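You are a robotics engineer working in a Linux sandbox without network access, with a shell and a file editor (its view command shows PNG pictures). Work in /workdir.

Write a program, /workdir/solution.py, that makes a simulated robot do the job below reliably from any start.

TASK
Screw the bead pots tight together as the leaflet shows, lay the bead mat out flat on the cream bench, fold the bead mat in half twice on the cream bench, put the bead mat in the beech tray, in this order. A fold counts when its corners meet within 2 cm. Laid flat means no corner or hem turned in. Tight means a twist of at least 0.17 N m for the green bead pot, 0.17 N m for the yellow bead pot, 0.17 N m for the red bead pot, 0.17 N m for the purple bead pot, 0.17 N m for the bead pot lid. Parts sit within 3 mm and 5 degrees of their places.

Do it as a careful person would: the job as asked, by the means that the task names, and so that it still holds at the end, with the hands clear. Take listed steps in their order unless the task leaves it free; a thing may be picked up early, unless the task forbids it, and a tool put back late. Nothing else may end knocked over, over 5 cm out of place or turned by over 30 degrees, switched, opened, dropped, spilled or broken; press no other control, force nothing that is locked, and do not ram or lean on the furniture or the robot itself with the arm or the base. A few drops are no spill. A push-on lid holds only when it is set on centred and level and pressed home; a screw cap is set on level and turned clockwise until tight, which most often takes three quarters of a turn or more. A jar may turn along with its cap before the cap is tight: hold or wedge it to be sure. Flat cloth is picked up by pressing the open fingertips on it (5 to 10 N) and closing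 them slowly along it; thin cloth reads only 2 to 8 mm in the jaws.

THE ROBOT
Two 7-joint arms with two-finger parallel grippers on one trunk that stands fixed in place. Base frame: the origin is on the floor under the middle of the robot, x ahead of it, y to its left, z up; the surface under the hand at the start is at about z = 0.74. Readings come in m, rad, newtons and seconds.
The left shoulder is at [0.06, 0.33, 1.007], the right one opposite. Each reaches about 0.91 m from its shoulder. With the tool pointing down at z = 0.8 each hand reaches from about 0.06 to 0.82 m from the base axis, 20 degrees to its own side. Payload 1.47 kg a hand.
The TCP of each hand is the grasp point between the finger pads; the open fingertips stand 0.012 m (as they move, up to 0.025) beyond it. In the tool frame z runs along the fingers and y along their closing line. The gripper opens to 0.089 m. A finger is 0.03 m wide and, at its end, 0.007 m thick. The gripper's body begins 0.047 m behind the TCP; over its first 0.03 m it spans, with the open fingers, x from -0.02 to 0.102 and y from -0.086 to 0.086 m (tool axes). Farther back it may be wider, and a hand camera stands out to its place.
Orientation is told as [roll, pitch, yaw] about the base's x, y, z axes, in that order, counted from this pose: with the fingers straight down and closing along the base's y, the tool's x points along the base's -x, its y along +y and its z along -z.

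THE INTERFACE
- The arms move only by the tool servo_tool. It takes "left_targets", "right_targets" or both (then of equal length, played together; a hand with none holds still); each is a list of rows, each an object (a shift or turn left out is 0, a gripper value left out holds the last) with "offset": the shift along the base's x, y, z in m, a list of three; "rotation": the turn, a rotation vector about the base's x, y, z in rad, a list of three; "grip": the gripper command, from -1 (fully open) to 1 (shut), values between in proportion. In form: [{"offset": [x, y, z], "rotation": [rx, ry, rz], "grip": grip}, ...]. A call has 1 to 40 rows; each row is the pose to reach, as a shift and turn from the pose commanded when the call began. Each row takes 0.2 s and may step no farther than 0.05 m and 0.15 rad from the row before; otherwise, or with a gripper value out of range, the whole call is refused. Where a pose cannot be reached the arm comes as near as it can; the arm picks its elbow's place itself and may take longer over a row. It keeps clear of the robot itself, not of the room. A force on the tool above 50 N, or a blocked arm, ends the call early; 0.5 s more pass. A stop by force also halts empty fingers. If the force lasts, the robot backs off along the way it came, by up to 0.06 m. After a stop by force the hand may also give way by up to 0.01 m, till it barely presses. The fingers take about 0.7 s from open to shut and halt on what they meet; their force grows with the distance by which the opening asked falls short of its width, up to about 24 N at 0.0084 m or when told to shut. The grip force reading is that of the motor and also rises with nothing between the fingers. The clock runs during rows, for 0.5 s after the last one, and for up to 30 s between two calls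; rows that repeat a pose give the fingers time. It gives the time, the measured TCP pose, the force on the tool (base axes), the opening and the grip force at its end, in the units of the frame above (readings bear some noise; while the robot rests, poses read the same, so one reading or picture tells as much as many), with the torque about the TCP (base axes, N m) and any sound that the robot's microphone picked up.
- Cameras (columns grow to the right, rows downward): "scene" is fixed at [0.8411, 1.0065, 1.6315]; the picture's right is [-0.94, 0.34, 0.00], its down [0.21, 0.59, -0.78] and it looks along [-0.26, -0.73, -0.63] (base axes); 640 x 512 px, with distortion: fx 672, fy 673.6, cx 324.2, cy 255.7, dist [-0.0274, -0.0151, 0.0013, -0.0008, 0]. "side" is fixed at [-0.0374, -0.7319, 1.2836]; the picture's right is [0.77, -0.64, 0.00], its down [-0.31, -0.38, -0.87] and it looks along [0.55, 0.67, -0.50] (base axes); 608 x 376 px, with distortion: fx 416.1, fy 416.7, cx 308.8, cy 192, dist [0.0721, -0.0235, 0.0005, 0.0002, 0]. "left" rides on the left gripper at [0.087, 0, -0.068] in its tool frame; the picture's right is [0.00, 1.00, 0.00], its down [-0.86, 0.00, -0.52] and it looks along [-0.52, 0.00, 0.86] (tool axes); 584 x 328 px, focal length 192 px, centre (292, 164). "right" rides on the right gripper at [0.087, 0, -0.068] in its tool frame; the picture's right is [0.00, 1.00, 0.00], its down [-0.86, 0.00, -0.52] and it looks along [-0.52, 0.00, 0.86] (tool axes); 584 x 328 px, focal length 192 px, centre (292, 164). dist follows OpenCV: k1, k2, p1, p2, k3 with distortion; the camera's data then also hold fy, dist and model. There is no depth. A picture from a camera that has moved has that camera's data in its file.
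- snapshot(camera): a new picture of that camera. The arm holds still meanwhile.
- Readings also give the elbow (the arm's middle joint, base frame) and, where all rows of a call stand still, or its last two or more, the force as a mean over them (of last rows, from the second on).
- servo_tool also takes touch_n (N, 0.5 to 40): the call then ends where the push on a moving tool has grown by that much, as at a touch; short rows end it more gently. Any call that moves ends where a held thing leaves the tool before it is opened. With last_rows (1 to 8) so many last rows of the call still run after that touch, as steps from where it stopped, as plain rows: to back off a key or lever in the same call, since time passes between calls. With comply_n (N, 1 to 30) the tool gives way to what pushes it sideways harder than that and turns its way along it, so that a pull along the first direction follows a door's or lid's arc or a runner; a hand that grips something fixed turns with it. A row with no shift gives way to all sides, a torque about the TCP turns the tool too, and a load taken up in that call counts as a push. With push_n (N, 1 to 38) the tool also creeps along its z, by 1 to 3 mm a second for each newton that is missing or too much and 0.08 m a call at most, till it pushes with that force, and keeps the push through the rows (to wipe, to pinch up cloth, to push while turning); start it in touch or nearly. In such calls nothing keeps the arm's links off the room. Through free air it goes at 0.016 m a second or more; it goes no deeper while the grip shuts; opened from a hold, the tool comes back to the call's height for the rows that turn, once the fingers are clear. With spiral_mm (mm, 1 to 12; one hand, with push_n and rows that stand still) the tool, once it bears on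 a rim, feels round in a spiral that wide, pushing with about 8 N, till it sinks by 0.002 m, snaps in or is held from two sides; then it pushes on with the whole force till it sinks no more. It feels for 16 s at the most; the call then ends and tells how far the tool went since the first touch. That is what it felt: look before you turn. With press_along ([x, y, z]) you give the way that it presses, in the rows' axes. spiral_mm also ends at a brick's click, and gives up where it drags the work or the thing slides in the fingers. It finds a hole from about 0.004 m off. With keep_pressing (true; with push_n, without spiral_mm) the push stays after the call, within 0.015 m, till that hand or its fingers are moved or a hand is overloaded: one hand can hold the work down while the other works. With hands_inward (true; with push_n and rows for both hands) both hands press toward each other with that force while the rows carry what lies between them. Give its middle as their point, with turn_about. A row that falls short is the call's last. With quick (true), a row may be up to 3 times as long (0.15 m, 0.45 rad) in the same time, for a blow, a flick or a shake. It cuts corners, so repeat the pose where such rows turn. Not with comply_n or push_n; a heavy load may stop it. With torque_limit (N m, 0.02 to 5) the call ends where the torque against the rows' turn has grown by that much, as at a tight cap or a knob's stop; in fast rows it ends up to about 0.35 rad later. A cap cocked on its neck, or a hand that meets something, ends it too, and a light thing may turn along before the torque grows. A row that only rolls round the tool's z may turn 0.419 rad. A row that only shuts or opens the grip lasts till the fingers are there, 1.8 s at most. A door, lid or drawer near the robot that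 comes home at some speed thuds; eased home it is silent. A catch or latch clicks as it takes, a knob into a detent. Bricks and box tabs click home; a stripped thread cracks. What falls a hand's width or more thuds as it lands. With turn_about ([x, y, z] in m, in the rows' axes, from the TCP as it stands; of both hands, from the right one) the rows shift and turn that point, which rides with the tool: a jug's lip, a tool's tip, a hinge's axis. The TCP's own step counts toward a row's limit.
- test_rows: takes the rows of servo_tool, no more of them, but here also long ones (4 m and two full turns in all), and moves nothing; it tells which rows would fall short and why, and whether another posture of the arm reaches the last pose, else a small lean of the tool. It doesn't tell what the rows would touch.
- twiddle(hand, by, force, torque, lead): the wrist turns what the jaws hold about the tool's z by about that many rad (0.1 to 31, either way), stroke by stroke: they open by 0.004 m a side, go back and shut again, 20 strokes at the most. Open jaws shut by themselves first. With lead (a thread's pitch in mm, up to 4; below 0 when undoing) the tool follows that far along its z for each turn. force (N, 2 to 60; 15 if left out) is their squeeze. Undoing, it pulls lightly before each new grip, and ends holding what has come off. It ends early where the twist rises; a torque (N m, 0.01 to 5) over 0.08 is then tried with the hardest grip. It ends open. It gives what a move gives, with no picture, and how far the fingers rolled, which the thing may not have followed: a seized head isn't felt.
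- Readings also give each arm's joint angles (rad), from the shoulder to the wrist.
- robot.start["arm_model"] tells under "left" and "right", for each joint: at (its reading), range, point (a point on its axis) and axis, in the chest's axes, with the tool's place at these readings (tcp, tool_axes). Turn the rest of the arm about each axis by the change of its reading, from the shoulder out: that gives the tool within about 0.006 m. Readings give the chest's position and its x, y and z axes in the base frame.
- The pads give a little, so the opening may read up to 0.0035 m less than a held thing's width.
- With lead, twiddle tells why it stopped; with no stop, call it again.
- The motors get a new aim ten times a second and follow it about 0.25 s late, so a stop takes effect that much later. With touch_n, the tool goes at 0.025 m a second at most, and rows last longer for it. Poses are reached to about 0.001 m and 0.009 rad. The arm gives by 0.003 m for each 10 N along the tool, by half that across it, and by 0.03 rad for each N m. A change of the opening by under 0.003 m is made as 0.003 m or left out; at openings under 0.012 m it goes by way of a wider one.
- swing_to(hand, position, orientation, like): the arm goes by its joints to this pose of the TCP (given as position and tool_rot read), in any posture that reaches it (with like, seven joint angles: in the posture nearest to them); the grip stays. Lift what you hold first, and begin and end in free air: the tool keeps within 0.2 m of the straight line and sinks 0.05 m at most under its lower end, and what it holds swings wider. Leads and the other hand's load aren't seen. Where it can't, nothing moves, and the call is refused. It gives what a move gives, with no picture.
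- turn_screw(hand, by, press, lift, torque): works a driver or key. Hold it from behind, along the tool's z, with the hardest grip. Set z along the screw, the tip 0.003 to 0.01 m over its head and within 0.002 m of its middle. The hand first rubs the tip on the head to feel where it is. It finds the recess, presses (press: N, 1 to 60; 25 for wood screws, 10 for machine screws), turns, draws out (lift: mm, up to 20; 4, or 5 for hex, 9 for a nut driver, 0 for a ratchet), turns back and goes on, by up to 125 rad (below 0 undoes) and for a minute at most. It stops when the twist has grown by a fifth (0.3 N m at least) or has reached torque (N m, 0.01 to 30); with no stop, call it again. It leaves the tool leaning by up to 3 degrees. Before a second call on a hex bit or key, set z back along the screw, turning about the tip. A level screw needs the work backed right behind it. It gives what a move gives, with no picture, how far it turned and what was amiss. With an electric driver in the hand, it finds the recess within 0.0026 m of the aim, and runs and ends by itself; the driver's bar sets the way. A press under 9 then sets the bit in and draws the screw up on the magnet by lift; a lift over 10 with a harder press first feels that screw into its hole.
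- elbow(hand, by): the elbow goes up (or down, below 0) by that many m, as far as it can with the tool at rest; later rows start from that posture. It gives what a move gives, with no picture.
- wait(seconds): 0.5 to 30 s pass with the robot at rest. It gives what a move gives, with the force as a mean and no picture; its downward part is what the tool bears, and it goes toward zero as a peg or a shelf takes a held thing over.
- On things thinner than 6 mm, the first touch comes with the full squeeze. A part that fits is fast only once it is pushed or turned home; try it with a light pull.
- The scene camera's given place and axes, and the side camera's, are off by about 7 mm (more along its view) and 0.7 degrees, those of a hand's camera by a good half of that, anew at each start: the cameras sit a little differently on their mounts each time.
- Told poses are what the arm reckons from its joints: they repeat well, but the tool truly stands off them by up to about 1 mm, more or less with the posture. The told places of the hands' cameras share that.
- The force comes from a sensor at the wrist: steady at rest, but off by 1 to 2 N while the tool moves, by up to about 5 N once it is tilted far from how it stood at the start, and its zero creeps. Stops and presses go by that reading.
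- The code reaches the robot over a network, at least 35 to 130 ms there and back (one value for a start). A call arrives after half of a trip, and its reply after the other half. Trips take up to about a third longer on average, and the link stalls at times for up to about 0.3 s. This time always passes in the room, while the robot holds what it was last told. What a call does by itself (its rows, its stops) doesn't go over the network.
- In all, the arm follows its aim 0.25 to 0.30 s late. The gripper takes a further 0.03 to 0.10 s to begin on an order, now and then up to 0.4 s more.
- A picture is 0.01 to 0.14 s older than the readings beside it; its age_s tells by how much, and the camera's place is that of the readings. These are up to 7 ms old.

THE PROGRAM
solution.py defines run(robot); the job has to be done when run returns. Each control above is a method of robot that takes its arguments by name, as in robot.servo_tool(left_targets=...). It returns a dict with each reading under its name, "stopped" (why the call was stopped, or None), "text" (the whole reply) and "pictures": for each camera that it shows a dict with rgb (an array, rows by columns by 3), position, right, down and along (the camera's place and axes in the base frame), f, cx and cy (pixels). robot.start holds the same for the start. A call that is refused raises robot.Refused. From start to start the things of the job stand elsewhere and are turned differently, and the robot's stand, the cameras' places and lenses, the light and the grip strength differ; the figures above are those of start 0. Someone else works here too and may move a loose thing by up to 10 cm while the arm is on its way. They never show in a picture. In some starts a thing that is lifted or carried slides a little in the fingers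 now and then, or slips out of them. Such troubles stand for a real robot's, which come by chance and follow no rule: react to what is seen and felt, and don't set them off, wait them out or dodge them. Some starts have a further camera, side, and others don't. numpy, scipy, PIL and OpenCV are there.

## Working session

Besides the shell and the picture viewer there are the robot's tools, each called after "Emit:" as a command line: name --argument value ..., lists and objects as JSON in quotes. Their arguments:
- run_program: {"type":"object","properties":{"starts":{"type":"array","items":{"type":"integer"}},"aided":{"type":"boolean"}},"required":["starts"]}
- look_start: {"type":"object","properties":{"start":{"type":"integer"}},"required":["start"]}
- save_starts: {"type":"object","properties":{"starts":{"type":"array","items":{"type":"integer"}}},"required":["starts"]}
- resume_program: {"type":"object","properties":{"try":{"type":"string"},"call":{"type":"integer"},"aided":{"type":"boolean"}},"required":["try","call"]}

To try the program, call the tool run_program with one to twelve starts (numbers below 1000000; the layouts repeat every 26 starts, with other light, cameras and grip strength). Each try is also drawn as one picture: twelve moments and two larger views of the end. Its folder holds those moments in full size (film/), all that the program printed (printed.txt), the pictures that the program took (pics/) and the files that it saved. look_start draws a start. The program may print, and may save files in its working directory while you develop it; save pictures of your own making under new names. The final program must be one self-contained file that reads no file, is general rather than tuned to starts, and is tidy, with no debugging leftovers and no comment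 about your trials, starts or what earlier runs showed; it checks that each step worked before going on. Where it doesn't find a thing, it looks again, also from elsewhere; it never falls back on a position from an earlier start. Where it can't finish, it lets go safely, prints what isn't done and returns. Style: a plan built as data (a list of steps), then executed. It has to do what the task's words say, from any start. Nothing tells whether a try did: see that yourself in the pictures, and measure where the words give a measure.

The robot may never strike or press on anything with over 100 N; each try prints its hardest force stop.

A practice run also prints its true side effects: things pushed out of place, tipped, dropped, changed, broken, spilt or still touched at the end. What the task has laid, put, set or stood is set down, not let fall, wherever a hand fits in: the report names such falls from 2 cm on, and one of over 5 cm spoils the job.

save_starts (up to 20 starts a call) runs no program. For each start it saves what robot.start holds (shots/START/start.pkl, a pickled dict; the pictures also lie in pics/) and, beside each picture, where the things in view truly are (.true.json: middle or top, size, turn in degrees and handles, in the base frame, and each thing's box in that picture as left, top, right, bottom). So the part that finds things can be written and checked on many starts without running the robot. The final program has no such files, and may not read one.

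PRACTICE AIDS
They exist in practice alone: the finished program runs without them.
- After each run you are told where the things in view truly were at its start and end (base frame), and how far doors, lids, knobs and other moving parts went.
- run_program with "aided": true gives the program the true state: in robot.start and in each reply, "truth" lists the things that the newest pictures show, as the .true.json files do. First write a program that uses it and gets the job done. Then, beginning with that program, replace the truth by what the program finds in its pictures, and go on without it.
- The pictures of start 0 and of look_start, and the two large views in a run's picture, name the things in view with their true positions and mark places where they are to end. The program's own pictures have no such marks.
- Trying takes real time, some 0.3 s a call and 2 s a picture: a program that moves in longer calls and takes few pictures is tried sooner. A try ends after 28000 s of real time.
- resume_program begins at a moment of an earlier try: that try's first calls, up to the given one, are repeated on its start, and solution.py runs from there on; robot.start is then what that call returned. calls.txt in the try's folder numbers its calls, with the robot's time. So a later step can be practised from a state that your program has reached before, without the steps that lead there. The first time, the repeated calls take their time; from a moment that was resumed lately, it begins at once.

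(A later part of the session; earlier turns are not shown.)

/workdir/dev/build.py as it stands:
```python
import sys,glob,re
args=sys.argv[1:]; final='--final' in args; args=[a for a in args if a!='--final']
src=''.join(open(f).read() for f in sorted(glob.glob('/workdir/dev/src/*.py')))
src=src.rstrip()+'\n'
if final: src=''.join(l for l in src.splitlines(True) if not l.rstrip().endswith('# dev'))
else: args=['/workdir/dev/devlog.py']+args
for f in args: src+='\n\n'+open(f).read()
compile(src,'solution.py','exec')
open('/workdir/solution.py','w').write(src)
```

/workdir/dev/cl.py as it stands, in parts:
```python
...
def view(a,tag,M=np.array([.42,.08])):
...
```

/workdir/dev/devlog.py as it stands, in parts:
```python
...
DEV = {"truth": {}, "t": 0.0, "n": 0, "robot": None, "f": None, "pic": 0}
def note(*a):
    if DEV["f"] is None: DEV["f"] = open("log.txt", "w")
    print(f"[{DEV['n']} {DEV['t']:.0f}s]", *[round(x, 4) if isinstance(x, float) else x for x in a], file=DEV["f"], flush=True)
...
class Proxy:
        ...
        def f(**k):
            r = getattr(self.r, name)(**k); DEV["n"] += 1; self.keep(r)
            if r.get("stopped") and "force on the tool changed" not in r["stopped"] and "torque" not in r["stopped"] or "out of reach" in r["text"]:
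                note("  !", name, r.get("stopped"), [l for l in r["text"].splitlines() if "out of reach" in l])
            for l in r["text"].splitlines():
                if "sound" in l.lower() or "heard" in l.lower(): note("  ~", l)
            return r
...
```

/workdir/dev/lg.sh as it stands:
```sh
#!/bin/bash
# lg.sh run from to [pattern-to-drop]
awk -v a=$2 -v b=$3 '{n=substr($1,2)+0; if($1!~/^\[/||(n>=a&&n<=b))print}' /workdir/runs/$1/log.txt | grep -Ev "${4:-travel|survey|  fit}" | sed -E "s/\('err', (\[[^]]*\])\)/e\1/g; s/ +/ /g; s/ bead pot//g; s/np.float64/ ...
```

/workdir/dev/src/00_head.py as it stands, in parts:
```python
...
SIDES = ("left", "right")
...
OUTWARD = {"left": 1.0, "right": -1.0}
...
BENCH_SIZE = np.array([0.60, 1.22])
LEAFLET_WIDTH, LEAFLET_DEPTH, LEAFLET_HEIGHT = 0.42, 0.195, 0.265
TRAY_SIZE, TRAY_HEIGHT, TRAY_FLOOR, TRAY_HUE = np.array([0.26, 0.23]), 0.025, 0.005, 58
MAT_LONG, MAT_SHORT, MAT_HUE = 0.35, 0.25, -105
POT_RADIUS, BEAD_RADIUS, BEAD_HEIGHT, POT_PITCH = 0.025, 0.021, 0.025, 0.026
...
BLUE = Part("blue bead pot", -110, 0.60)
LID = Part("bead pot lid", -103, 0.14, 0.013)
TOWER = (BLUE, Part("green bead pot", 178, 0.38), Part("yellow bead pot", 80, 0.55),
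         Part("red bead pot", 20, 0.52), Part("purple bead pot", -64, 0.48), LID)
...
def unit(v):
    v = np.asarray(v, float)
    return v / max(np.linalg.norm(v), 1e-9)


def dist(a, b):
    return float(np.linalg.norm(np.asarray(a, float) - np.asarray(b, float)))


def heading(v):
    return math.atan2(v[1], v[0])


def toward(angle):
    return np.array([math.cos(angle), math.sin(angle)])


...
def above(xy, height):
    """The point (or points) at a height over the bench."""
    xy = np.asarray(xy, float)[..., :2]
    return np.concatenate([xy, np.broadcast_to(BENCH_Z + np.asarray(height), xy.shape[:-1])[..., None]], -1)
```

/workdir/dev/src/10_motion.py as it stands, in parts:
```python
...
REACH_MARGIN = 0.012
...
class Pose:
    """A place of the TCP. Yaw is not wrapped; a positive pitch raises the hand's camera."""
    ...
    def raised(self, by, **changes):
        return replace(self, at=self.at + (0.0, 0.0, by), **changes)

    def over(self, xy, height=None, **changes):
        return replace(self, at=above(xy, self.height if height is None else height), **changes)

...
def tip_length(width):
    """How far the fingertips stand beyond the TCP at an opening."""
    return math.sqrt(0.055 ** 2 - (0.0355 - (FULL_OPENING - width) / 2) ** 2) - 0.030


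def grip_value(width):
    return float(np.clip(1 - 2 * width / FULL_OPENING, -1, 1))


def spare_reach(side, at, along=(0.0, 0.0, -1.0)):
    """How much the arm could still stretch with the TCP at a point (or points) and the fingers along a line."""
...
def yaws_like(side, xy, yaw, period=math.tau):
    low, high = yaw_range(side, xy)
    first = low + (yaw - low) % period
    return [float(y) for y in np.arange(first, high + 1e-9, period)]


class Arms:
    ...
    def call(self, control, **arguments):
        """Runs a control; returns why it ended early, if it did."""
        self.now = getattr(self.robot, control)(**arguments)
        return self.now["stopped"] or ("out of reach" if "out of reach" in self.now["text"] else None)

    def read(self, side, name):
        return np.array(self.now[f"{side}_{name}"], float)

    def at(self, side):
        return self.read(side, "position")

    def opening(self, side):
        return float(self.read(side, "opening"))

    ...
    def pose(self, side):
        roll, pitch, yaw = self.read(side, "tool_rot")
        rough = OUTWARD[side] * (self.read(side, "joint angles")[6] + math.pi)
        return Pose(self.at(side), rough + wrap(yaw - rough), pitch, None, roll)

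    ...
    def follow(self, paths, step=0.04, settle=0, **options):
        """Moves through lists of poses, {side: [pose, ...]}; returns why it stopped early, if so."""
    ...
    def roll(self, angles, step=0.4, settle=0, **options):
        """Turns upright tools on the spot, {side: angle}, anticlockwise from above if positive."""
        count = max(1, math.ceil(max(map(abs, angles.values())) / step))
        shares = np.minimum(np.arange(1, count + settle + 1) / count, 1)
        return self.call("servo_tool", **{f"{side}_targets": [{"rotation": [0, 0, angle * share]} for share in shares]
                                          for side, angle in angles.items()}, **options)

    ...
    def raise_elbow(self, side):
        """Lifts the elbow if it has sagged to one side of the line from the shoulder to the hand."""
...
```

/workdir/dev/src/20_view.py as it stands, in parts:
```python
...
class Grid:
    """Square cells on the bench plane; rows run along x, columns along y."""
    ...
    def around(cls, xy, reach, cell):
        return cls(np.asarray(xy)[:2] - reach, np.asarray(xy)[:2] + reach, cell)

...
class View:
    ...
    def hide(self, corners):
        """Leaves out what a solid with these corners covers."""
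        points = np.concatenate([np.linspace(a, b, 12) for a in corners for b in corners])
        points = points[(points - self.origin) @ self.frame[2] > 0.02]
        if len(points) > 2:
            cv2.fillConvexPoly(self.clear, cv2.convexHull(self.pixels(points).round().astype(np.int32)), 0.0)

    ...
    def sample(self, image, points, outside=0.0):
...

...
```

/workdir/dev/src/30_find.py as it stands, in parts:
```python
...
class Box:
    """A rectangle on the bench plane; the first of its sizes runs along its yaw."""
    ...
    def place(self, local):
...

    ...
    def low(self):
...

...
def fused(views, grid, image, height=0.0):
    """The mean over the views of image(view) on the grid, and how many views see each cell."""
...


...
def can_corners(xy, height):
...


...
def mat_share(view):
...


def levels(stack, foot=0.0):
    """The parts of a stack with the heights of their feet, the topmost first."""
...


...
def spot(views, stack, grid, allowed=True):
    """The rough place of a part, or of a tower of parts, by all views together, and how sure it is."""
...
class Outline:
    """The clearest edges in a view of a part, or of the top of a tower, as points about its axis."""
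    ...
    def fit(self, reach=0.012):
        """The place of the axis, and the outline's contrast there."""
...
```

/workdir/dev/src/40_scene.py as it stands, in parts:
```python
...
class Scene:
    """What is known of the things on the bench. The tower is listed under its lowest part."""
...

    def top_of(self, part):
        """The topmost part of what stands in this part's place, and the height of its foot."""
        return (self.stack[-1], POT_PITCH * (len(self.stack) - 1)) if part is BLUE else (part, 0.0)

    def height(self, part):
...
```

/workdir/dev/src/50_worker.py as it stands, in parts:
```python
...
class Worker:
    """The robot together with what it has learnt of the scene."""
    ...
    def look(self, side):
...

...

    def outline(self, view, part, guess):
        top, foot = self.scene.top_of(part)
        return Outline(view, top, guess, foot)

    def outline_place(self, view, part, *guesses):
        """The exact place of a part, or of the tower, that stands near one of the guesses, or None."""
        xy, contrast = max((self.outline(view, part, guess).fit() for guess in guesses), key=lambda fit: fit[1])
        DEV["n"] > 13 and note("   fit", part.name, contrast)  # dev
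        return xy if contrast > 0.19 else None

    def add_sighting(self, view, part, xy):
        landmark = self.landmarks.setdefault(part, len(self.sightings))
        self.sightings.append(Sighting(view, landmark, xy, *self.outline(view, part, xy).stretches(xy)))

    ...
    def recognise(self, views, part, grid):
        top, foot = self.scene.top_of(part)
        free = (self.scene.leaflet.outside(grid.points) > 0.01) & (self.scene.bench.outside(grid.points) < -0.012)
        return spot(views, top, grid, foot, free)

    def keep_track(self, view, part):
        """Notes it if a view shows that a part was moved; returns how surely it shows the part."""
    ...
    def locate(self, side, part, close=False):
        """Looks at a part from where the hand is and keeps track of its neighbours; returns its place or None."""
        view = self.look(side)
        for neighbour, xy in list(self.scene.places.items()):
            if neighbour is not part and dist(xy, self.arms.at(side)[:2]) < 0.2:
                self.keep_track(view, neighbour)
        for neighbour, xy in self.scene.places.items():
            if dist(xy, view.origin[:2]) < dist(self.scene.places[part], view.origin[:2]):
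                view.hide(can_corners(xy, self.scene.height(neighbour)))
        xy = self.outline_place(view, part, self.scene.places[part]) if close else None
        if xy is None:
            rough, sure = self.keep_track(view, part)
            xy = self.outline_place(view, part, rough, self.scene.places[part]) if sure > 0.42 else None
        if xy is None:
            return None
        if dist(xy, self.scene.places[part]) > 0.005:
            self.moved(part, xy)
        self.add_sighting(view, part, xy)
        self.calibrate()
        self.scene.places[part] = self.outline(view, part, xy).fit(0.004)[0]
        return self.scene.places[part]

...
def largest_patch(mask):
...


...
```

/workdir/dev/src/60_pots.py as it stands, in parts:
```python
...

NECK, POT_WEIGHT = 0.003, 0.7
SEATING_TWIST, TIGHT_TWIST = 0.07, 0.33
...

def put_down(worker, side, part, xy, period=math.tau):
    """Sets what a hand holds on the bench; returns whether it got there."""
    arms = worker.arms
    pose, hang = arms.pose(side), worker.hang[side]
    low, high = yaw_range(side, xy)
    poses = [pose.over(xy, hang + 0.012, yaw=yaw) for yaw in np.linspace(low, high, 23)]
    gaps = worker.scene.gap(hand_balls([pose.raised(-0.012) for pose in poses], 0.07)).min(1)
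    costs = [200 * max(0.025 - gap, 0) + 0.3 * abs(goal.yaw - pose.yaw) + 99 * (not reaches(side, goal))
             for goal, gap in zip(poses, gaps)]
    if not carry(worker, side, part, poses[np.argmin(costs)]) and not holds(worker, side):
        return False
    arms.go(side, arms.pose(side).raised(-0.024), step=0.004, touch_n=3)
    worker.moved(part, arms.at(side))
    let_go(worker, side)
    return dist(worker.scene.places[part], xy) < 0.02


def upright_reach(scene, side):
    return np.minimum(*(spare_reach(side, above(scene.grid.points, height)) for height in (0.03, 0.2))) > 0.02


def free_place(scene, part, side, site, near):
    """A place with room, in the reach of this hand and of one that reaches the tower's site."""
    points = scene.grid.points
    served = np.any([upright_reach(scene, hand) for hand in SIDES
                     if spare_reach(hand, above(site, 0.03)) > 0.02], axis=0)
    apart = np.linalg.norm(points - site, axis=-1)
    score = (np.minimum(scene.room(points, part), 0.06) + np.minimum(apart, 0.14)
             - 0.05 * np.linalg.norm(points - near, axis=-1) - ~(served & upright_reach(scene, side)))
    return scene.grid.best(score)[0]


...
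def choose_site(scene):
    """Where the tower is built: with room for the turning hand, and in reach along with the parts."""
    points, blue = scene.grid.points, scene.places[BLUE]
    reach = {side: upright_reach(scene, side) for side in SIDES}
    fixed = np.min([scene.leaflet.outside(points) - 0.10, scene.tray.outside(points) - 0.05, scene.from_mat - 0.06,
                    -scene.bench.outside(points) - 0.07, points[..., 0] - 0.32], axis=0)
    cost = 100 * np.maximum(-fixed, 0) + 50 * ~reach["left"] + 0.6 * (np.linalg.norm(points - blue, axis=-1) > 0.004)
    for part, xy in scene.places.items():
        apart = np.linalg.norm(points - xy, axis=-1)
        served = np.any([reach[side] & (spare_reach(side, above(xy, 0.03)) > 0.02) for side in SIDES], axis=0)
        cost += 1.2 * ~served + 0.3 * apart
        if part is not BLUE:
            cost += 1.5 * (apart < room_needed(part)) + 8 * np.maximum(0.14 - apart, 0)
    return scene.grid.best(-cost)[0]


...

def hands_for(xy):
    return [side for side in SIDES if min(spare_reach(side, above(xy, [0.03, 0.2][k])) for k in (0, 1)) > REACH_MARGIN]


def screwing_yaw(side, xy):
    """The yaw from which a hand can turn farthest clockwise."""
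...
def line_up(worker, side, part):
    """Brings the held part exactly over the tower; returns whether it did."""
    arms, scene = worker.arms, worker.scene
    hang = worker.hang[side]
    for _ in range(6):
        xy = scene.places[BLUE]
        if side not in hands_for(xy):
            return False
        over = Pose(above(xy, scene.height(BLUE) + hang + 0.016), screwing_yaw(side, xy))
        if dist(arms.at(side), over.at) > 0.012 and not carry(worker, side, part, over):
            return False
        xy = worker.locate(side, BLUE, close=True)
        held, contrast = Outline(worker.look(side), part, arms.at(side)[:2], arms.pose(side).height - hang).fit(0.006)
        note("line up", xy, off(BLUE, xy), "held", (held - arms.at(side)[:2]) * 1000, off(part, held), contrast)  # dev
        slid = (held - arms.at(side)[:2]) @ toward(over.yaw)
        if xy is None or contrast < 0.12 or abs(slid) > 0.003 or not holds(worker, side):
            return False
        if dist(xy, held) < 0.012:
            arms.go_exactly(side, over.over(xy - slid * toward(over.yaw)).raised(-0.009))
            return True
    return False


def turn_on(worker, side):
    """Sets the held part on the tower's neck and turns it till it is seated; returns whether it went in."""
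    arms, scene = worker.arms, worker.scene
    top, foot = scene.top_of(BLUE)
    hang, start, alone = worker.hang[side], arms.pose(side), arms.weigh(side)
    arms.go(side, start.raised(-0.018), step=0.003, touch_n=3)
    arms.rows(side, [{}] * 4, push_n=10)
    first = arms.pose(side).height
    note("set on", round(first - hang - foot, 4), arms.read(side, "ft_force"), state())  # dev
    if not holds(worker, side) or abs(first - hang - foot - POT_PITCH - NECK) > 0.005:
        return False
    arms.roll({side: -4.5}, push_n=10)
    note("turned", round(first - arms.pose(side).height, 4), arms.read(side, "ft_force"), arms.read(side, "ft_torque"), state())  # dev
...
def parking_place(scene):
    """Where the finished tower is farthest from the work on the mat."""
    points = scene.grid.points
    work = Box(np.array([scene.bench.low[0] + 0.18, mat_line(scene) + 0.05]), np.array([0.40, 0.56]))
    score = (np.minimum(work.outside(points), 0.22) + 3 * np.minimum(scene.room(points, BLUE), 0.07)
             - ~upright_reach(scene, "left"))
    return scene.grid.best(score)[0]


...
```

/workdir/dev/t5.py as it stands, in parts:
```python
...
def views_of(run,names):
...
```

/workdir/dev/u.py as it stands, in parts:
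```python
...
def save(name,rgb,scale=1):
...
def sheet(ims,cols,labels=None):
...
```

```bash
cd /workdir/dev; python3 - <<'E'
def sub(p,*pairs):
    s=open(p).read()
    for a,b in pairs:
        assert s.count(a)==1,(p,a,s.count(a))
        s=s.replace(a,b)
    open(p,'w').write(s)
sub('src/40_scene.py',
('''    def top_of(self, part):
        """The topmost part of what stands in this part's place, and the height of its foot."""
        return (self.stack[-1], POT_PITCH * (len(self.stack) - 1)) if part is BLUE else (part, 0.0)
''','''    def stack_of(self, part):
        return self.stack if part is BLUE else [part]

    def top_of(self, part):
        """The topmost part of what stands in this part's place, and the height of its foot."""
        return levels(self.stack_of(part))[0]
'''))
s=open('src/50_worker.py').read()
a=s.index("    def outline(self, view"); b=s.index("    def add_sighting")
s=s[:a]+'''    def outline(self, view, part, guess):
        return Outline(view, self.scene.stack_of(part), guess)

    def outline_place(self, view, part, guess, reach=0.012):
        """The exact place of a part, or of the tower, that stands near a guess, or None."""
        xy, contrast = self.outline(view, part, guess).fit(reach)
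        DEV["n"] > 13 and note("   fit", part.name, contrast)  # dev
        return xy if contrast > 0.17 and np.abs(xy - guess).max() < reach else None

'''+s[b:]
open('src/50_worker.py','w').write(s)
sub('src/50_worker.py',
('''        top, foot = self.scene.top_of(part)
        free =''','''        free ='''),
("spot(views, top, grid, foot, free)","spot(views, self.scene.stack_of(part), grid, free)"),
('''        xy = self.outline_place(view, part, self.scene.places[part]) if close else None
        if xy is None:
            rough, sure = self.keep_track(view, part)
            xy = self.outline_place(view, part, rough, self.scene.places[part]) if sure > 0.42 else None
''','''        if self.hang[side]:
            view.hide(can_corners(self.arms.at(side)[:2], 0.02) + (0, 0, self.arms.pose(side).height - self.hang[side]))
        xy = self.outline_place(view, part, self.scene.places[part], 0.009) if close else None
        if xy is None and not self.hang[side]:
            rough, sure = self.keep_track(view, part)
            xy = self.outline_place(view, part, rough, 0.014) if sure > 0.42 else None
'''))
sub('src/60_pots.py',
("def put_down(worker, side, part, xy, period=math.tau):","def put_down(worker, side, part, xy):"),
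('''def upright_reach(scene, side):
    return np.minimum(*(spare_reach(side, above(scene.grid.points, height)) for height in (0.03, 0.2))) > 0.02
''','''def upright_reach(side, xy, margin=0.025):
    """Whether a hand reaches a place (or places) with its fingers down, from the bench to over the tower."""
    return np.minimum(*(spare_reach(side, above(xy, height)) for height in (0.03, 0.22))) > margin


def hands_for(xy):
    return [side for side in SIDES if upright_reach(side, xy, REACH_MARGIN)]
'''),
('''    served = np.any([upright_reach(scene, hand) for hand in SIDES
                     if spare_reach(hand, above(site, 0.03)) > 0.02], axis=0)
''','''    served = np.any([upright_reach(hand, points) for hand in hands_for(site)], axis=0)
'''),
("~(served & upright_reach(scene, side))","~(served & upright_reach(side, points))"),
("reach = {side: upright_reach(scene, side) for side in SIDES}","reach = {side: upright_reach(side, points, 0.035) for side in SIDES}"),
('''def hands_for(xy):
    return [side for side in SIDES if min(spare_reach(side, above(xy, [0.03, 0.2][k])) for k in (0, 1)) > REACH_MARGIN]


''',''),
("Outline(worker.look(side), part, arms.at","Outline(worker.look(side), [part], arms.at"),
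('''    top, foot = scene.top_of(BLUE)
    hang, start''','''    foot = scene.top_of(BLUE)[1]
    hang, start'''),
('- ~upright_reach(scene, "left"))','- ~upright_reach("left", points))'),
)
E
cat > sub.py <<'E'
def sub(p,*pairs):
    p='/workdir/dev/src/'+p; s=open(p).read()
    for a,b in pairs:
        assert s.count(a)==1,(p,a,s.count(a))
        s=s.replace(a,b)
    open(p,'w').write(s)
def between(p,a,b,new):
    p='/workdir/dev/src/'+p; s=open(p).read(); i=s.index(a); j=s.index(b,i) if b else len(s)
    open(p,'w').write(s[:i]+new+s[j:])
E
python3 - <<'E'
import sys; sys.path.insert(0,'/workdir/dev')
from u import *
from S import *
from t5 import views_of
for run,n,t in [('026_start12',251,(.5368,.0017)),('026_start12',256,(.5368,.0017))]:
    v,p=views_of(run,[n])[0]; print(spot([v],list(TOWER),Grid.around(t,.16,.003)),Outline(v,list(TOWER),np.array(t)).fit())
E
grep -h weigh /workdir/runs/026*/log.txt | awk '{print $NF}' | sort -n | tr '\n' ' '; ./lg.sh 026_start18 200 400 'travel|elbow|fit|twist' 190; cat cl.py | head -120
```

```text
(array([0.5418, 0.0097]), 0.848447322845459) (array([0.5382375, 0.0086375]), 0.4202389372431714)
(array([0.6708, 0.0757]), 0.24045112133026122) (array([5.302375e-01, 3.875000e-04]), 0.23383360596298478)
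0.4 0.4 0.48 0.525 0.5333 0.55 0.55 0.55 0.56 0.56 0.5667 0.575 0.58 0.6 0.6 0.6 0.6 0.6 0.6 0.625 0.65 0.7 0.7 0.75 0.8 0.8 [200 264s] turned 0.0025 [0.1 1.2 0.7] [-0.13 0.11 -0.02] -3.84  the torque grew by the amount asked; the commanded pose is now the measured one B[498,755,16]/0 26:90 26:74 26:1 27:344 17:27
[202 267s] weigh 2.4 0.48
[205 270s] STEP tighten the tower and stand it aside
[208 277s] hover blue left 5.52 0.0 0.074 [0.4981 0.7539] e[-0.9, -1.1]
[211 280s] down [0.4983 0.7532] e[-0.7, -1.8] None
[222 300s] holding [ 0.5 0.8 -2.7] [-0.7 -0.1 -0.6] 0.0 [ 0.18 -0.1209 1.182 ] B[350,319,66]/2 26:90 27:75 26:1 26:343 18:277 top[-1, -3]/2
[259 334s] ! servo_tool None ['left hand out of reach, approached as far as the arm can: row 18 (row 18: the arm would meet the other arm; short by 0.009 m and 0.07 rad)']
[260 334s] ! servo_tool None ['left hand out of reach, approached as far as the arm can: row 1 (row 1: the arm would meet the other arm; short by 0.003 m and 0.0 rad)']
[262 337s] ! servo_tool  the force on the tool passed its limit at 50 N (the readings are from after the stop) (hand on the other arm); the commanded pose is now the measured one []
[264 337s] END B[297,-77,16]/0 26:111 26:96 26:22 26:5 17:299 top[0, 0]/0 cpu 7.8855
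def mat(a):
    for cam in('scene','side','left','right'):
        r=a.robot.snapshot(camera=cam)
        t=thing(r,'bead mat')
        if t: return t
def C(a,tag=''):
    t=mat(a); c=np.array(t['own_corners']); print(tag,'corners',(c-[0,0,.74]).round(3).tolist(),'open',t['lies_open'],'top',round(t['top_z']-.74,3),'t',a.now['time_s']); return c
def pinch(a,goals,w=.04):
    """goals {side:(xy,yaw)}"""
    a.follow({s:[Pose(above(p,.07),y,0,w)] for s,(p,y) in goals.items()})
    a.follow({s:[Pose(above(p,tip_length(w)+.012),y,0,w)] for s,(p,y) in goals.items()},settle=1)
    for s,(p,y) in goals.items():
        a.go(s,Pose(above(p,tip_length(w)-.006),y),step=.004,touch_n=4)
    n=8; g0=grip_value(w)
    a.call('servo_tool',push_n=7,**{s+'_targets':[{'grip':g0+(1-g0)*(i+1)/n} for i in range(n)]+[{'grip':1}] for s in goals})
    for s in goals: brief(a,'pinched',s)
def ortho(p,c,half=.3,px=.0015):
    n=int(2*half/px); u=(np.arange(n)-n/2)*px
    P=np.stack([c[0]-u[:,None]+0*u,c[1]-u[None,:]+0*u[:,None],np.full((n,n),.742)],-1)
    d=P-p['position']; z=d@p['along']
    return cv2.remap(p['rgb'],(p['cx']+p['f']*(d@p['right'])/z).astype('f'),(p['cy']+p['f']*(d@p['down'])/z).astype('f'),cv2.INTER_LINEAR)
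COUNT=[0]
def top(a,h,c,tag,z=.25):
    a.go(h,Pose(above(c+np.array([.03,0]),z),0,.4))
    r=a.robot.snapshot(camera=h); p=r['pictures'][h]
    im=ortho(p,c); t=thing(r,'bead mat')
    for k,q in enumerate(t['own_corners']):
        cv2.putText(im,str(k),(int(200-(q[1]-c[1])/.0015)-4,int(200-(q[0]-c[0])/.0015)+4),0,.45,(255,60,0),1)
    COUNT[0]+=1; cv2.imwrite(f'o{COUNT[0]:02d}_{tag}.png',im[40:360,:,::-1])
    c=np.array(t['own_corners']); print(tag,'corners',(c-[0,0,.74]).round(3).tolist(),'open',t['lies_open'],'top',round(t['top_z']-.74,3),'t',a.now['time_s']); return c
def near_yaw(s,p,y,cur):
    return min([y+k*math.pi for k in range(-4,5)],key=lambda v:abs(v-cur))
def sides(c): return [round(dist(c[i],c[(i+1)%4]),3) for i in range(4)]
def release(a,hands,w=.05):
    for s in hands: a.go(s,a.pose(s).moved(dz=-.02),step=.004,touch_n=2)
    n=5
    a.call('servo_tool',push_n=2,**{s+'_targets':[{'grip':1+(grip_value(w)-1)*(i+1)/n} for i in range(n)]+[{}] for s in hands})
    a.follow({s:[a.pose(s).moved(dz=.08)] for s in hands},step=.02)
def relay(a,c,iL,iR,mode,yc=.08,x0=.237,inset=.022):
    g={}
    for s,i,j in(('left',iL,iR),('right',iR,iL)):
        k=(2*i-j)%4
        e1=unit(c[j][:2]-c[i][:2]); e2=unit(c[k][:2]-c[i][:2])
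        hem=heading(c[iL][:2]-c[iR][:2])
        p=c[i][:2]+unit(e1+e2)*inset*1.414
        y={'along':hem-math.pi/2,'across':hem,'diag':heading(e1+e2)}[mode]
        g[s]=(p,near_yaw(s,p,y,OUTWARD[s]*.8))
    pinch(a,g,.05 if mode=='diag' else .04)
    turn=math.pi/2-hem; Y={s:g[s][1]+turn for s in SIDES}; print(Y)
    a.follow({s:[a.pose(s).moved(dz=.08)] for s in SIDES},step=.02)
    for w in(.26,.28,.29,.30,.31):
        a.follow({s:[Pose(above((x0+.03,yc+OUTWARD[s]*w/2),.30),Y[s])] for s in SIDES},step=.03,settle=3); print(w,a.read('left','ft_force'),a.read('right','ft_force'),a.opening('left'),a.opening('right'))
        if a.read('right','ft_force')[1]-a.read('left','ft_force')[1]>1.5: break
    C(a,'hung')
    a.follow({s:[Pose(above((x0+x,yc+OUTWARD[s]*w/2),h),Y[s]) for x,h in((-.02,.28),(.26,.045),(.31,.035))] for s in SIDES},step=.025)
    release(a,SIDES)
    a.go('left',Pose(np.array([.33,.42,1.]),0))
    c=top(a,'right',np.array([x0+.19,yc]),mode); print(sides(c)); return c
def close(a,h,p,y,tag):
    a.go(h,Pose(above(p,.06),y,0,.088)); r=a.robot.snapshot(camera=h); q=r['pictures'][h]
    COUNT[0]+=1; cv2.imwrite(f'o{COUNT[0]:02d}_{tag}.png',cv2.resize(q['rgb'][85:235,212:372,::-1],None,fx=2,fy=2,interpolation=cv2.INTER_CUBIC))
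    t=thing(r,'bead mat'); c=np.array(t['own_corners']); print(tag,(c-[0,0,.74]).round(3).tolist(),t['lies_open'],round(t['top_z']-.74,3),a.now['time_s']); return c
def pinch2(a,goals,w=.04,force=7):
    """goals {side:(xy of the finger that stays, direction to the other finger, yaw)}"""
    a.follow({s:[Pose(above(p+d*w/2,h),y,0,w) for h in(.06,tip_length(w)+.004)] for s,(p,d,y) in goals.items()},settle=1)
    n=6
    a.call('servo_tool',push_n=force,**{s+'_targets':[{}]*3+[{'grip':grip_value(w*(1-t)),'offset':[*(-d*w/2*t),0]} for t in np.r_[np.arange(1,n+1)/n,1]] for s,(p,d,y) in goals.items()})
    for s in goals: brief(a,'pinched',s)
def release2(a,dirs,w=.05,force=2,h=.026):
    a.follow({s:[replace(a.pose(s),at=above(a.at(s),h))] for s in dirs},step=.01)
    n=5
    a.call('servo_tool',push_n=force,**{s+'_targets':[{}]*2+[{'grip':grip_value(w*t),'offset':[*(d*w/2*t),0]} for t in np.r_[np.arange(1,n+1)/n,1]] for s,d in dirs.items()})
    for s in dirs: brief(a,'released',s)
    a.follow({s:[a.pose(s).moved(dz=.08)] for s in dirs},step=.03)
def edge_pinch(a,c,iL,iR,w=.04,inset=.018,edge=.004):
    g={}; hem=heading(c[iL][:2]-c[iR][:2])
    for s,i,j in(('left',iL,iR),('right',iR,iL)):
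        k=(2*i-j)%4
        e1=unit(c[j][:2]-c[i][:2]); e2=unit(c[k][:2]-c[i][:2])
        g[s]=(c[i][:2]+e1*(w+edge)+e2*inset,-e1,hem-math.pi/2)
    pinch2(a,g,w); return dist(a.at('left'),a.at('right'))
def relay2(a,c,iL,iR,sign,yc=.08,x0=.237,**k):
    w=edge_pinch(a,c,iL,iR,**k)
    a.follow({s:[a.pose(s).moved(dz=.05)] for s in SIDES},step=.02)
    xs=(x0-.0,x0+.26,x0+.30) if sign>0 else (x0+.33,x0+.08,x0+.05)
    for w in(w,w+.007,w+.014,w+.021,w+.028):
        a.follow({s:[Pose(above((xs[0],yc+OUTWARD[s]*w/2),.29),0)] for s in SIDES},step=.04,settle=2); print(round(w,3),a.read('left','ft_force'),a.read('right','ft_force'),a.opening('left'),a.opening('right'))
        if a.read('right','ft_force')[1]-a.read('left','ft_force')[1]>1.2: break
    C(a,'hung')
    a.follow({s:[Pose(above((x,yc+OUTWARD[s]*w/2),h),0) for x,h in((xs[1],.045),(xs[2],.03))] for s in SIDES},step=.03)
    release2(a,{s:np.array([0,OUTWARD[s]]) for s in SIDES})
    return view(a,f'relay{sign}')
def view(a,tag,M=np.array([.42,.08])):
    a.go('left',Pose(np.array([.36,.42,.95]),0))
    a.go("right",Pose(above(M+[.05,0],.27),0,.4,.088))
    r=a.robot.snapshot(camera='right'); p=r['pictures']['right']
    im=ortho(p,M,.24,.0012); t=thing(r,'bead mat')
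    for k,q in enumerate(t['own_corners']):
        cv2.circle(im,(int(200-(q[1]-M[1])/.0012),int(200-(q[0]-M[0])/.0012)),2,[(255,0,0),(0,255,0),(255,255,0),(255,255,255)][k],-1)
    COUNT[0]+=1; cv2.imwrite(f'o{COUNT[0]:02d}_{tag}.png',im[50:350,15:385,::-1])
    c=np.array(t['own_corners']); print(tag,(c-[0,0,.74]).round(3).tolist(),'open',t['lies_open'],'top',round(t['top_z']-.74,3),'t',a.now['time_s'],sides(c)); return c
def pinch3(a,goals,w=.04,force=7,h0=0):
    """goals {side:(xy,yaw)} symmetric"""
    a.follow({s:[Pose(above(p,h),y,0,w) for h in(.07,tip_length(w)+.004+h0)] for s,(p,y) in goals.items()},settle=1)
    n=7
    a.call('servo_tool',push_n=force,**{s+'_targets':[{}]*4+[{'grip':grip_value(w*(1-t))} for t in np.r_[np.arange(1,n+1)/n,1]] for s in goals})
    for s in goals: brief(a,'pinched',s)
def drop(a,hands,w=.025):
    a.call('servo_tool',**{s+'_targets':[{'grip':grip_value(w)}] for s in hands})
    a.follow({s:[a.pose(s).moved(dz=.08)] for s in hands},step=.03)
def fold1(a,c,sign=1):
    L=(c[0]+c[3])[:2]/2; R=(c[1]+c[2])[:2]/2
    if L[1]<R[1]: L,R=R,L
    u=unit(L-R); y=heading(u)
    pinch3(a,{'left':(L-u*.018,y),'right':(R+u*.018,y-math.pi)})
    P={s:a.at(s)[:2] for s in SIDES}; Y={s:a.pose(s).yaw for s in SIDES}; n=sign*toward(y-math.pi/2)
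    a.follow({s:[Pose(above(P[s]-n*.0,.17),Y[s])] for s in SIDES},step=.025,settle=2); C(a,'hung'); brief(a,'','left'); brief(a,'','right')
    a.follow({s:[Pose(above(P[s]+n*d,h),Y[s]) for d,h in((-.06,.17),(.08,.04),(.11,.032))] for s in SIDES},step=.025,settle=1); C(a,'laid')
    drop(a,SIDES)
    return view(a,'fold1')
```

```bash
cd /workdir/dev; python3 - <<'E'
from sub import *
sub('60_pots.py',("NECK, POT_WEIGHT = 0.003, 0.7","NECK, POT_WEIGHT = 0.003, 0.56"))
from u import *
fs=sorted(glob.glob('/workdir/runs/01[5-9]_*/o*.png')+glob.glob('/workdir/runs/02[01]_*/o*.png'))
ims=[cv2.resize(cv2.imread(f)[...,::-1],(260,210),interpolation=cv2.INTER_AREA) for f in fs]
print(len(fs)); save('s',sheet(ims[-25:],5,[f.split('/')[-2][:3]+os.path.basename(f)[3:-4] for f in fs[-25:]]))
E
for r in 018 019 020 021; do echo == $r; grep -E "corners|fold|relay|laid|hung" /workdir/runs/${r}_start22/printed.txt | cut -c1-200 | tail -8; done
```

```text
21
== 018
pressed corners [[0.325, 0.254, 0.001], [0.346, -0.093, 0.0], [0.531, -0.092, 0.001], [0.569, 0.256, 0.001]] open 0.89 top 0.018 t 353.3
spread corners [[0.325, 0.254, 0.001], [0.339, -0.097, 0.01], [0.531, -0.092, 0.001], [0.569, 0.256, 0.001]] open 0.9 top 0.018 t 359.7
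== 019
hung corners [[0.533, 0.219, 0.269], [0.552, -0.075, 0.266], [0.592, -0.133, 0.117], [0.542, 0.2, 0.024]] open 0.24 top 0.28 t 358.9
relay-1 [[0.257, 0.233, 0.002], [0.265, -0.115, 0.01], [0.505, -0.115, 0.002], [0.492, 0.236, 0.001]] open 0.96 top 0.016 t 371.2 [0.348, 0.24, 0.351, 0.235]
hung corners [[0.206, 0.246, 0.094], [0.21, -0.102, 0.111], [0.242, -0.084, 0.242], [0.251, 0.245, 0.241]] open 0.21 top 0.283 t 385.8
relay1 [[0.327, 0.255, 0.001], [0.339, -0.096, 0.011], [0.574, -0.088, 0.001], [0.556, 0.214, 0.001]] open 0.86 top 0.02 t 397.6 [0.351, 0.235, 0.303, 0.233]
over corners [[0.511, 0.171, 0.004], [0.539, -0.06, 0.007], [0.598, -0.085, 0.001], [0.554, 0.205, 0.001]] open 0.35 top 0.048 t 408.4
fold1 [[0.563, 0.213, 0.008], [0.54, -0.086, 0.013], [0.6, -0.085, 0.001], [0.551, 0.214, 0.001]] open 0.38 top 0.038 t 417.1 [0.3, 0.061, 0.303, 0.014]
== 020
hung corners [[0.194, 0.17, 0.04], [0.393, 0.163, 0.001], [0.231, 0.111, 0.001], [0.235, 0.234, 0.249]] open 0.26 top 0.27 t 223.8
relay1 [[0.32, 0.243, 0.004], [0.435, 0.137, 0.001], [0.295, 0.2, 0.006], [0.557, 0.241, 0.023]] open 0.41 top 0.026 t 236.2 [0.156, 0.154, 0.266, 0.238]
hung corners [[0.584, 0.135, 0.25], [0.581, -0.016, 0.168], [0.544, 0.02, 0.155], [0.701, 0.053, 0.135]] open 0.22 top 0.281 t 250.2
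relay-1 [[0.317, 0.166, 0.001], [0.372, -0.045, 0.001], [0.258, 0.004, 0.001], [0.467, -0.004, 0.016]] open 0.36 top 0.035 t 262.2 [0.218, 0.124, 0.21, 0.227]
hung corners [[0.328, 0.1, 0.016], [0.36, -0.04, 0.109], [0.308, -0.014, 0.031], [0.488, -0.026, 0.001]] open 0.22 top 0.161 t 280.2
laid corners [[0.434, 0.072, 0.019], [0.418, -0.081, 0.0], [0.318, -0.017, 0.002], [0.488, -0.087, 0.004]] open 0.26 top 0.068 t 283.9
fold1 [[0.429, 0.074, 0.026], [0.42, -0.085, 0.001], [0.316, -0.008, 0.002], [0.489, -0.087, 0.002]] open 0.28 top 0.066 t 293.6 [0.161, 0.129, 0.19, 0.173]
== 021
hung corners [[0.562, 0.219, 0.27], [0.58, -0.075, 0.265], [0.627, -0.132, 0.116], [0.565, 0.2, 0.026]] open 0.24 top 0.279 t 359.1
relay-1 [[0.281, 0.207, 0.001], [0.292, -0.118, 0.01], [0.535, -0.112, 0.001], [0.496, 0.236, 0.001]] open 0.9 top 0.023 t 371.2 [0.325, 0.243, 0.35, 0.217]
hung corners [[0.386, 0.223, 0.034], [0.398, -0.113, 0.04], [0.413, -0.124, 0.035], [0.387, 0.227, 0.042]] open 0.15 top 0.157 t 387.5
laid corners [[0.389, 0.228, 0.001], [0.445, -0.114, 0.012], [0.441, -0.126, 0.002], [0.404, 0.227, 0.003]] open 0.48 top 0.022 t 391.0
fold1 [[0.387, 0.227, 0.001], [0.441, -0.112, 0.012], [0.438, -0.124, 0.002], [0.4, 0.227, 0.004]] open 0.5 top 0.019 t 400.0 [0.343, 0.016, 0.353, 0.013]
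hung2 corners [[0.437, 0.066, 0.039], [0.453, 0.018, 0.043], [0.465, 0.033, 0.031], [0.465, 0.074, 0.042]] open 0.12 top 0.225 t 410.9
laid2 corners [[0.418, 0.04, 0.001], [0.466, -0.002, 0.001], [0.483, 0.002, 0.003], [0.447, 0.043, 0.004]] open 0.24 top 0.039 t 415.1
fold2 [[0.417, 0.04, 0.001], [0.466, -0.001, 0.001], [0.483, 0.002, 0.004], [0.446, 0.044, 0.004]] open 0.25 top 0.042 t 420.2 [0.064, 0.018, 0.056, 0.029]
```

View /workdir/view/s.png

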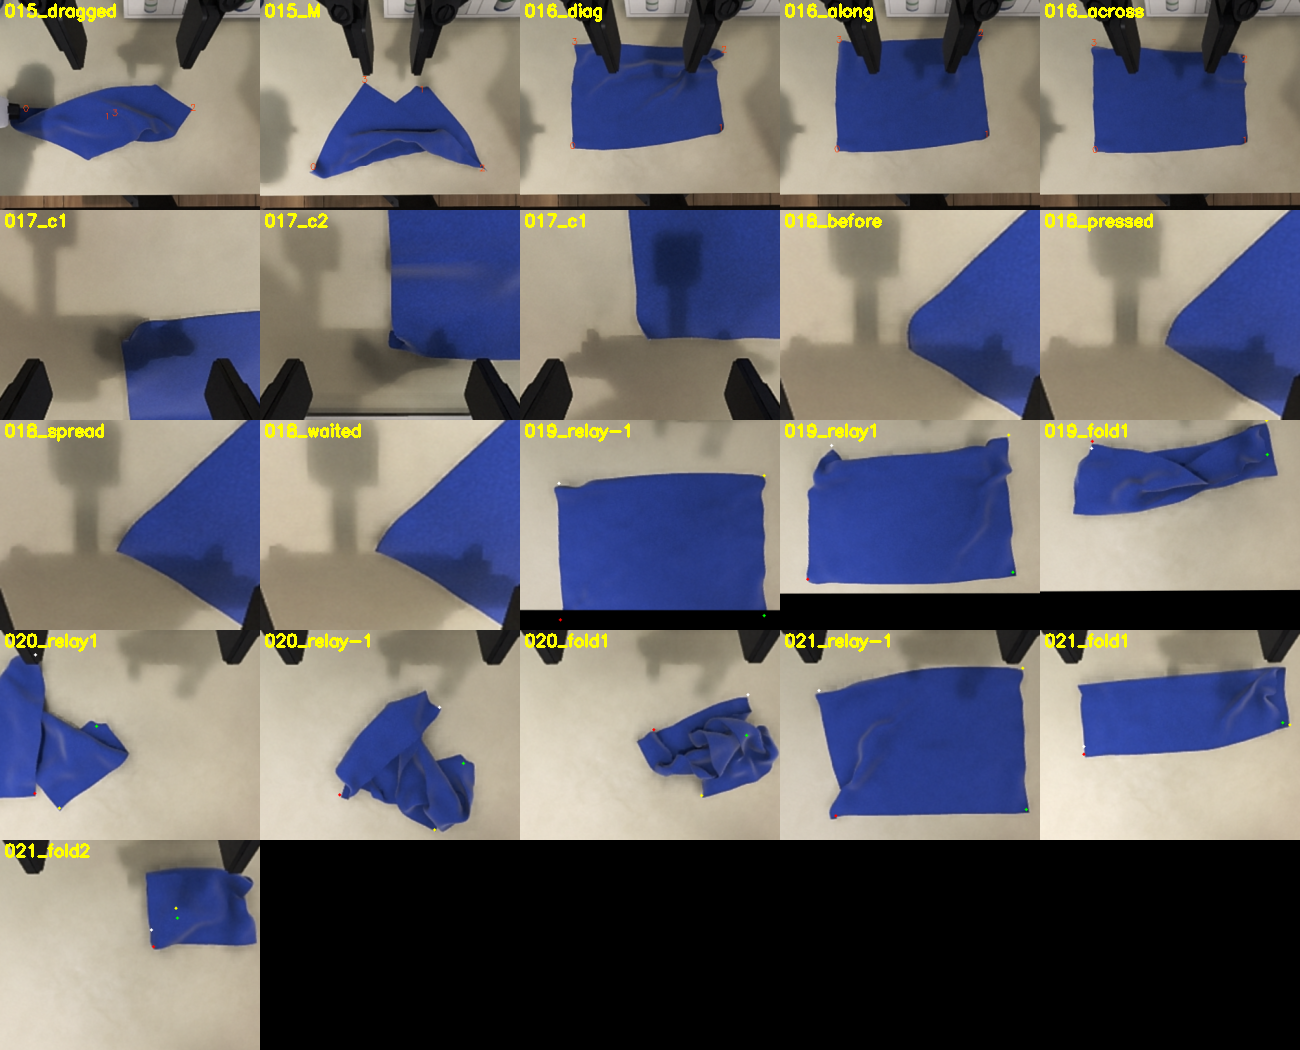

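```bash
cd /workdir/dev; cat > src/70_cloth.py <<'E'
# ---------------------------------------------------------------- seeing the mat

@dataclass(frozen=True)
class Tip:
    """A point of the mat's outline, with the two ways in which the outline leaves it."""
    xy: np.ndarray
    arms: np.ndarray

    @property
    def inward(self):
        return unit(self.arms.sum(0))

    @property
    def angle(self):
        return math.acos(np.clip(self.arms[0] @ self.arms[1], -1, 1))


class Shape:
    """The mat's outline on the bench, from the cells that it covers in every view."""

    def __init__(self, views, grid):
        points = above(grid.points, 0.002)
        shares = [np.where(view.sample(view.clear, points) > 0.99, view.sample(mat_share(view), points), np.inf)
                  for view in views]
        share = np.min(shares, axis=0)
        self.grid, self.unseen = grid, np.isinf(share)
        smooth = cv2.GaussianBlur(np.where(self.unseen, 0, share).astype(np.float32), (0, 0), 0.7)
        self.mask = ndimage.binary_fill_holes(largest_patch(smooth > 0.5))
        self.area = self.mask.sum() * grid.cell ** 2
        contours = cv2.findContours(self.mask.astype(np.uint8), cv2.RETR_EXTERNAL, cv2.CHAIN_APPROX_NONE)[0]
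        self.rim = grid.place(contours[0][:, 0, ::-1]) if contours else np.zeros((1, 2))

    @property
    def centre(self):
        return self.grid.points[self.mask].mean(0)

    @property
    def whole(self):
        """Whether the views show the mat and all of its rim."""
        return self.area > 0.012 and (ndimage.binary_dilation(self.mask, iterations=2) & self.unseen).sum() < 12

    def tips(self, span=0.03, widest=2.3):
        """The outline's corners, the sharpest first."""
        count = round(span / self.grid.cell / 1.1)
        ahead, behind = (np.roll(self.rim, shift, 0) - self.rim for shift in (-count, count))
        angles = (np.arctan2(*behind.T[::-1]) - np.arctan2(*ahead.T[::-1])) % math.tau
        if cv2.contourArea(self.rim.astype(np.float32), oriented=True) < 0:
            angles = math.tau - angles
        sharpest = (angles == ndimage.minimum_filter1d(angles, 2 * count - 1, mode="wrap")) & (angles < widest)
        return [Tip(self.rim[i], np.array([unit(ahead[i]), unit(behind[i])]))
                for i in sorted(np.flatnonzero(sharpest), key=lambda i: angles[i])]


def see_mat(worker, xy, sides=SIDES):
    """Looks down on the mat, which lies about a place, with the free hands."""
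    scene, views = worker.scene, []
    grid = Grid(scene.bench.low - 0.04, scene.bench.high - (0.1, 0.0), 0.002)
    poses = {side: Pose(above((np.clip(xy[0] + 0.06, 0.42, 0.58), xy[1] + OUTWARD[side] * 0.13), 0.25), 0.0, 0.4, 0.0)
             for side in sides}
    worker.arms.follow({side: [pose] for side, pose in poses.items()}, settle=1)
    views += [worker.look(side) for side in sides]
    shape = Shape(views, grid)
    show(worker, views, shape)  # dev
    return shape


# ---------------------------------------------------------------- handling the mat

@dataclass(frozen=True)
class Pinch:
    """Where the fingers meet on the mat and which way they close; one finger stays put if lean is 1 or -1."""
    xy: np.ndarray
    across: float
    width: float = 0.04
    lean: float = 0.0

    def shift(self, width):
        return self.lean * width / 2 * toward(self.across)


def nearest_yaw(side, xy, across, liked):
    """The yaw, near a liked one, at which the fingers close along a line."""
    return min(yaws_like(side, xy, across + math.pi / 2, math.pi), key=lambda yaw: abs(yaw - liked))


def work_jaws(arms, slides, widths, force, wait=3):
    """Presses the fingertips on and takes them through some openings; slides is each hand's shift per opening."""
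    arms.call("servo_tool", push_n=force, **{
        f"{side}_targets": [{}] * wait + [{"grip": grip_value(width), "offset": [*(slide * (width - widths[0])), 0.0]}
                                          for width in (*widths[1:], widths[-1])] for side, slide in slides.items()})


def pinch(worker, pinches, yaws, force=8):
    """Pinches the mat, {side: Pinch}; returns whether every hand holds it."""
    arms = worker.arms
    width = max(grip.width for grip in pinches.values())
    poses = {side: Pose(above(grip.xy + grip.shift(width), tip_length(width) + 0.005), yaws[side], width=width)
             for side, grip in pinches.items()}
    arms.follow({side: [pose.raised(0.06)] for side, pose in poses.items()})
    arms.follow({side: [pose] for side, pose in poses.items()}, step=0.02, settle=1)
    work_jaws(arms, {side: grip.shift(1.0) for side, grip in pinches.items()}, np.linspace(width, 0, 8), force)
    note("pinched", {side: (arms.opening(side), round(arms.pose(side).height, 4)) for side in pinches})  # dev
    return all(arms.opening(side) > 0.001 for side in pinches)


def release(worker, slides, width=0.05, force=5):
    """Sets the pinches down and spreads them out again."""
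    arms = worker.arms
    arms.follow({side: [arms.pose(side).over(arms.at(side), tip_length(0) + 0.003)] for side in slides}, step=0.01)
    work_jaws(arms, slides, np.linspace(0, width, 7), force)
    arms.follow({side: [arms.pose(side).raised(0.08)] for side in slides}, step=0.03)


def stroke(worker, strokes, yaws, force=4):
    """Presses the shut fingertips on the mat and draws them along, {side: (start, end)}."""
    arms = worker.arms
    poses = {side: Pose(above(start, tip_length(0) + 0.005), yaws[side], width=0.0) for side, (start, _) in strokes.items()}
    arms.follow({side: [pose.raised(0.05)] for side, pose in poses.items()})
    arms.follow({side: [pose] for side, pose in poses.items()}, step=0.02, settle=1)
    shares = np.linspace(0, 1, 2 + math.ceil(max(dist(*line) for line in strokes.values()) / 0.008))
    arms.call("servo_tool", push_n=force, **{
        f"{side}_targets": [{}] * 4 + [{"offset": [*(share * (end - start)), 0.0]} for share in shares]
        for side, (start, end) in strokes.items()})
    note("stroked", {side: arms.read(side, "ft_force") for side in strokes})  # dev
    arms.follow({side: [arms.pose(side).raised(0.05)] for side in strokes}, step=0.03)


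E
cat >> devlog.py <<'E'
def mat_truth():
    t = DEV["truth"].get("bead mat")
    return None if t is None else np.array(t["own_corners"]) - (0, 0, .74)
def mat_state(fresh=False):
    if "truth" not in DEV["robot"].start: return ""
    if fresh: DEV["robot"].snapshot(camera="scene")
    t = DEV["truth"].get("bead mat"); c = mat_truth()
    d = lambda i, j: round(dist(c[i], c[j]) * 1000)
    return f"open {t['lies_open']} top {round((t['top_z'] - .74) * 1000)} d01,23,03,12,02,13 {[d(0,1), d(2,3), d(0,3), d(1,2), d(0,2), d(1,3)]} " + str((c * 1000).round().astype(int).tolist()).replace(" ", "")
def show(worker, views, shape, tag=None):
    c = shape.centre if shape.area else np.array([.45, 0]); g = Grid.around(c, (.18, .24), .0012)
    im = np.dstack([fused(views[:1], g, lambda v: v.rgb[..., k])[0] for k in range(3)]); seen = views[0].sample(views[0].clear, above(g.points, 0.)) > .9
    im[~seen] = np.dstack([fused(views, g, lambda v: v.rgb[..., k])[0] for k in range(3)])[~seen]
    im = np.ascontiguousarray((255 * (im / 255).clip(0, 1) ** .75).astype(np.uint8)); px = lambda p: tuple(((np.array(p)[:2] - g.low) / g.cell)[::-1].round().astype(int).tolist())
    for p in shape.rim[::4]: cv2.circle(im, px(p), 0, (255, 255, 255), -1)
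    for t in shape.tips(): cv2.circle(im, px(t.xy), 5, (0, 0, 0), 1)
    if mat_truth() is not None:
        for q, col in zip(mat_truth(), [(255, 0, 0), (0, 255, 0), (255, 255, 0), (255, 0, 255)]): cv2.circle(im, px(q), 2, col, -1)
    cv2.imwrite(f"m{DEV['n']:03d}.png", im[::-1, ::-1, ::-1])
    note("mat", "area", round(shape.area / MAT_LONG / MAT_SHORT, 3), shape.whole, mat_state())
def bare_worker(robot):
    """a worker for resumed experiments: the scene from the truth"""
    class R: pass
    start = dict(robot.start); start["pictures"] = {s: robot.snapshot(camera=s)["pictures"][s] for s in SIDES}; robot.start = start
    w = Worker(robot); r = robot.snapshot(camera="scene"); T = {t["name"] + "/top" * ("top" in t): t for t in r["truth"]}
    b = Box(np.array(T["cream bench/top"]["top"][:2]), BENCH_SIZE); t = T["beech tray"]
    w.scene = Scene(b, Box(np.array([b.low[0] + .388 + LEAFLET_DEPTH / 2, b.centre[1]]), np.array([LEAFLET_DEPTH, LEAFLET_WIDTH])),
                    Box(np.array(t["centre"][:2]), TRAY_SIZE, math.radians(t["yaw"] + 90)))
    if BLUE.name in T and LID.name in T and dist(T[BLUE.name]["centre"][:2], T[LID.name]["centre"][:2]) < .02:
        w.scene.stack = list(TOWER); w.scene.places[BLUE] = np.array(T[BLUE.name]["centre"][:2])
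    return w
E
cat > mm.py <<'E'
# sheet of the mat pictures of runs: mm.py [cols] [scale] run[:from[:to]] ...
import sys
from u import *
a=sys.argv[1:]; cols=int(a.pop(0)); sc=float(a.pop(0)); ims=[]; labs=[]
for r in a:
    r,*rg=r.split(':'); lo=int(rg[0]) if rg else 0; hi=int(rg[1]) if len(rg)>1 else 9999
    for d in sorted(glob.glob(f'/workdir/runs/{r}*' if 'start' not in r else f'/workdir/runs/{r}')):
        fs=sorted(glob.glob(d+'/m[0-9]*.png'),key=lambda f:int(os.path.basename(f)[1:-4]))
        if lo<0: fs=fs[lo:]
        for f in fs:
            n=int(os.path.basename(f)[1:-4])
            if lo<=n<=hi: ims.append(cv2.resize(cv2.imread(f)[...,::-1],None,fx=sc,fy=sc,interpolation=cv2.INTER_AREA)); labs.append(os.path.basename(d).replace('start','')+f':{n}')
save('s',sheet(ims,cols,labs))
E
mkdir -p x; cat > x/e1.py <<'E'
def MAIN(robot):
    w = bare_worker(robot); a = w.arms
    for s in SIDES: a.raise_elbow(s)
    sh = see_mat(w, (.41, .06))
    def pull(i, j, far=.035):
        c = mat_truth()[:, :2]; m = c.mean(0); S = {}; Y = {}
        if c[i][1] < c[j][1]: i, j = j, i
        for s, k, o in (("left", i, j), ("right", j, i)):
            p = c[k] + unit(m - c[k]) * .02; d = unit(unit(c[k] - c[o]) + .5 * unit(c[k] - m))
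            S[s] = (p, p + d * far); Y[s] = nearest_yaw(s, p, heading(d), OUTWARD[s] * 1.5)
        stroke(w, S, Y)
        return see_mat(w, m)
    pull(0, 1); pull(3, 2); pull(0, 2); pull(1, 3)
E
python3 build.py x/e1.py; sed -n 180,190p /workdir/runs/021_start22/calls.txt
```

```text
180 365.7 s servo_tool
181 367.1 s servo_tool
182 369.0 s servo_tool
183 371.2 s servo_tool
184 371.3 s snapshot
185 372.4 s wait
186 376.2 s servo_tool
187 385.2 s servo_tool
188 387.5 s servo_tool
189 387.5 s snapshot
190 391.0 s servo_tool
```

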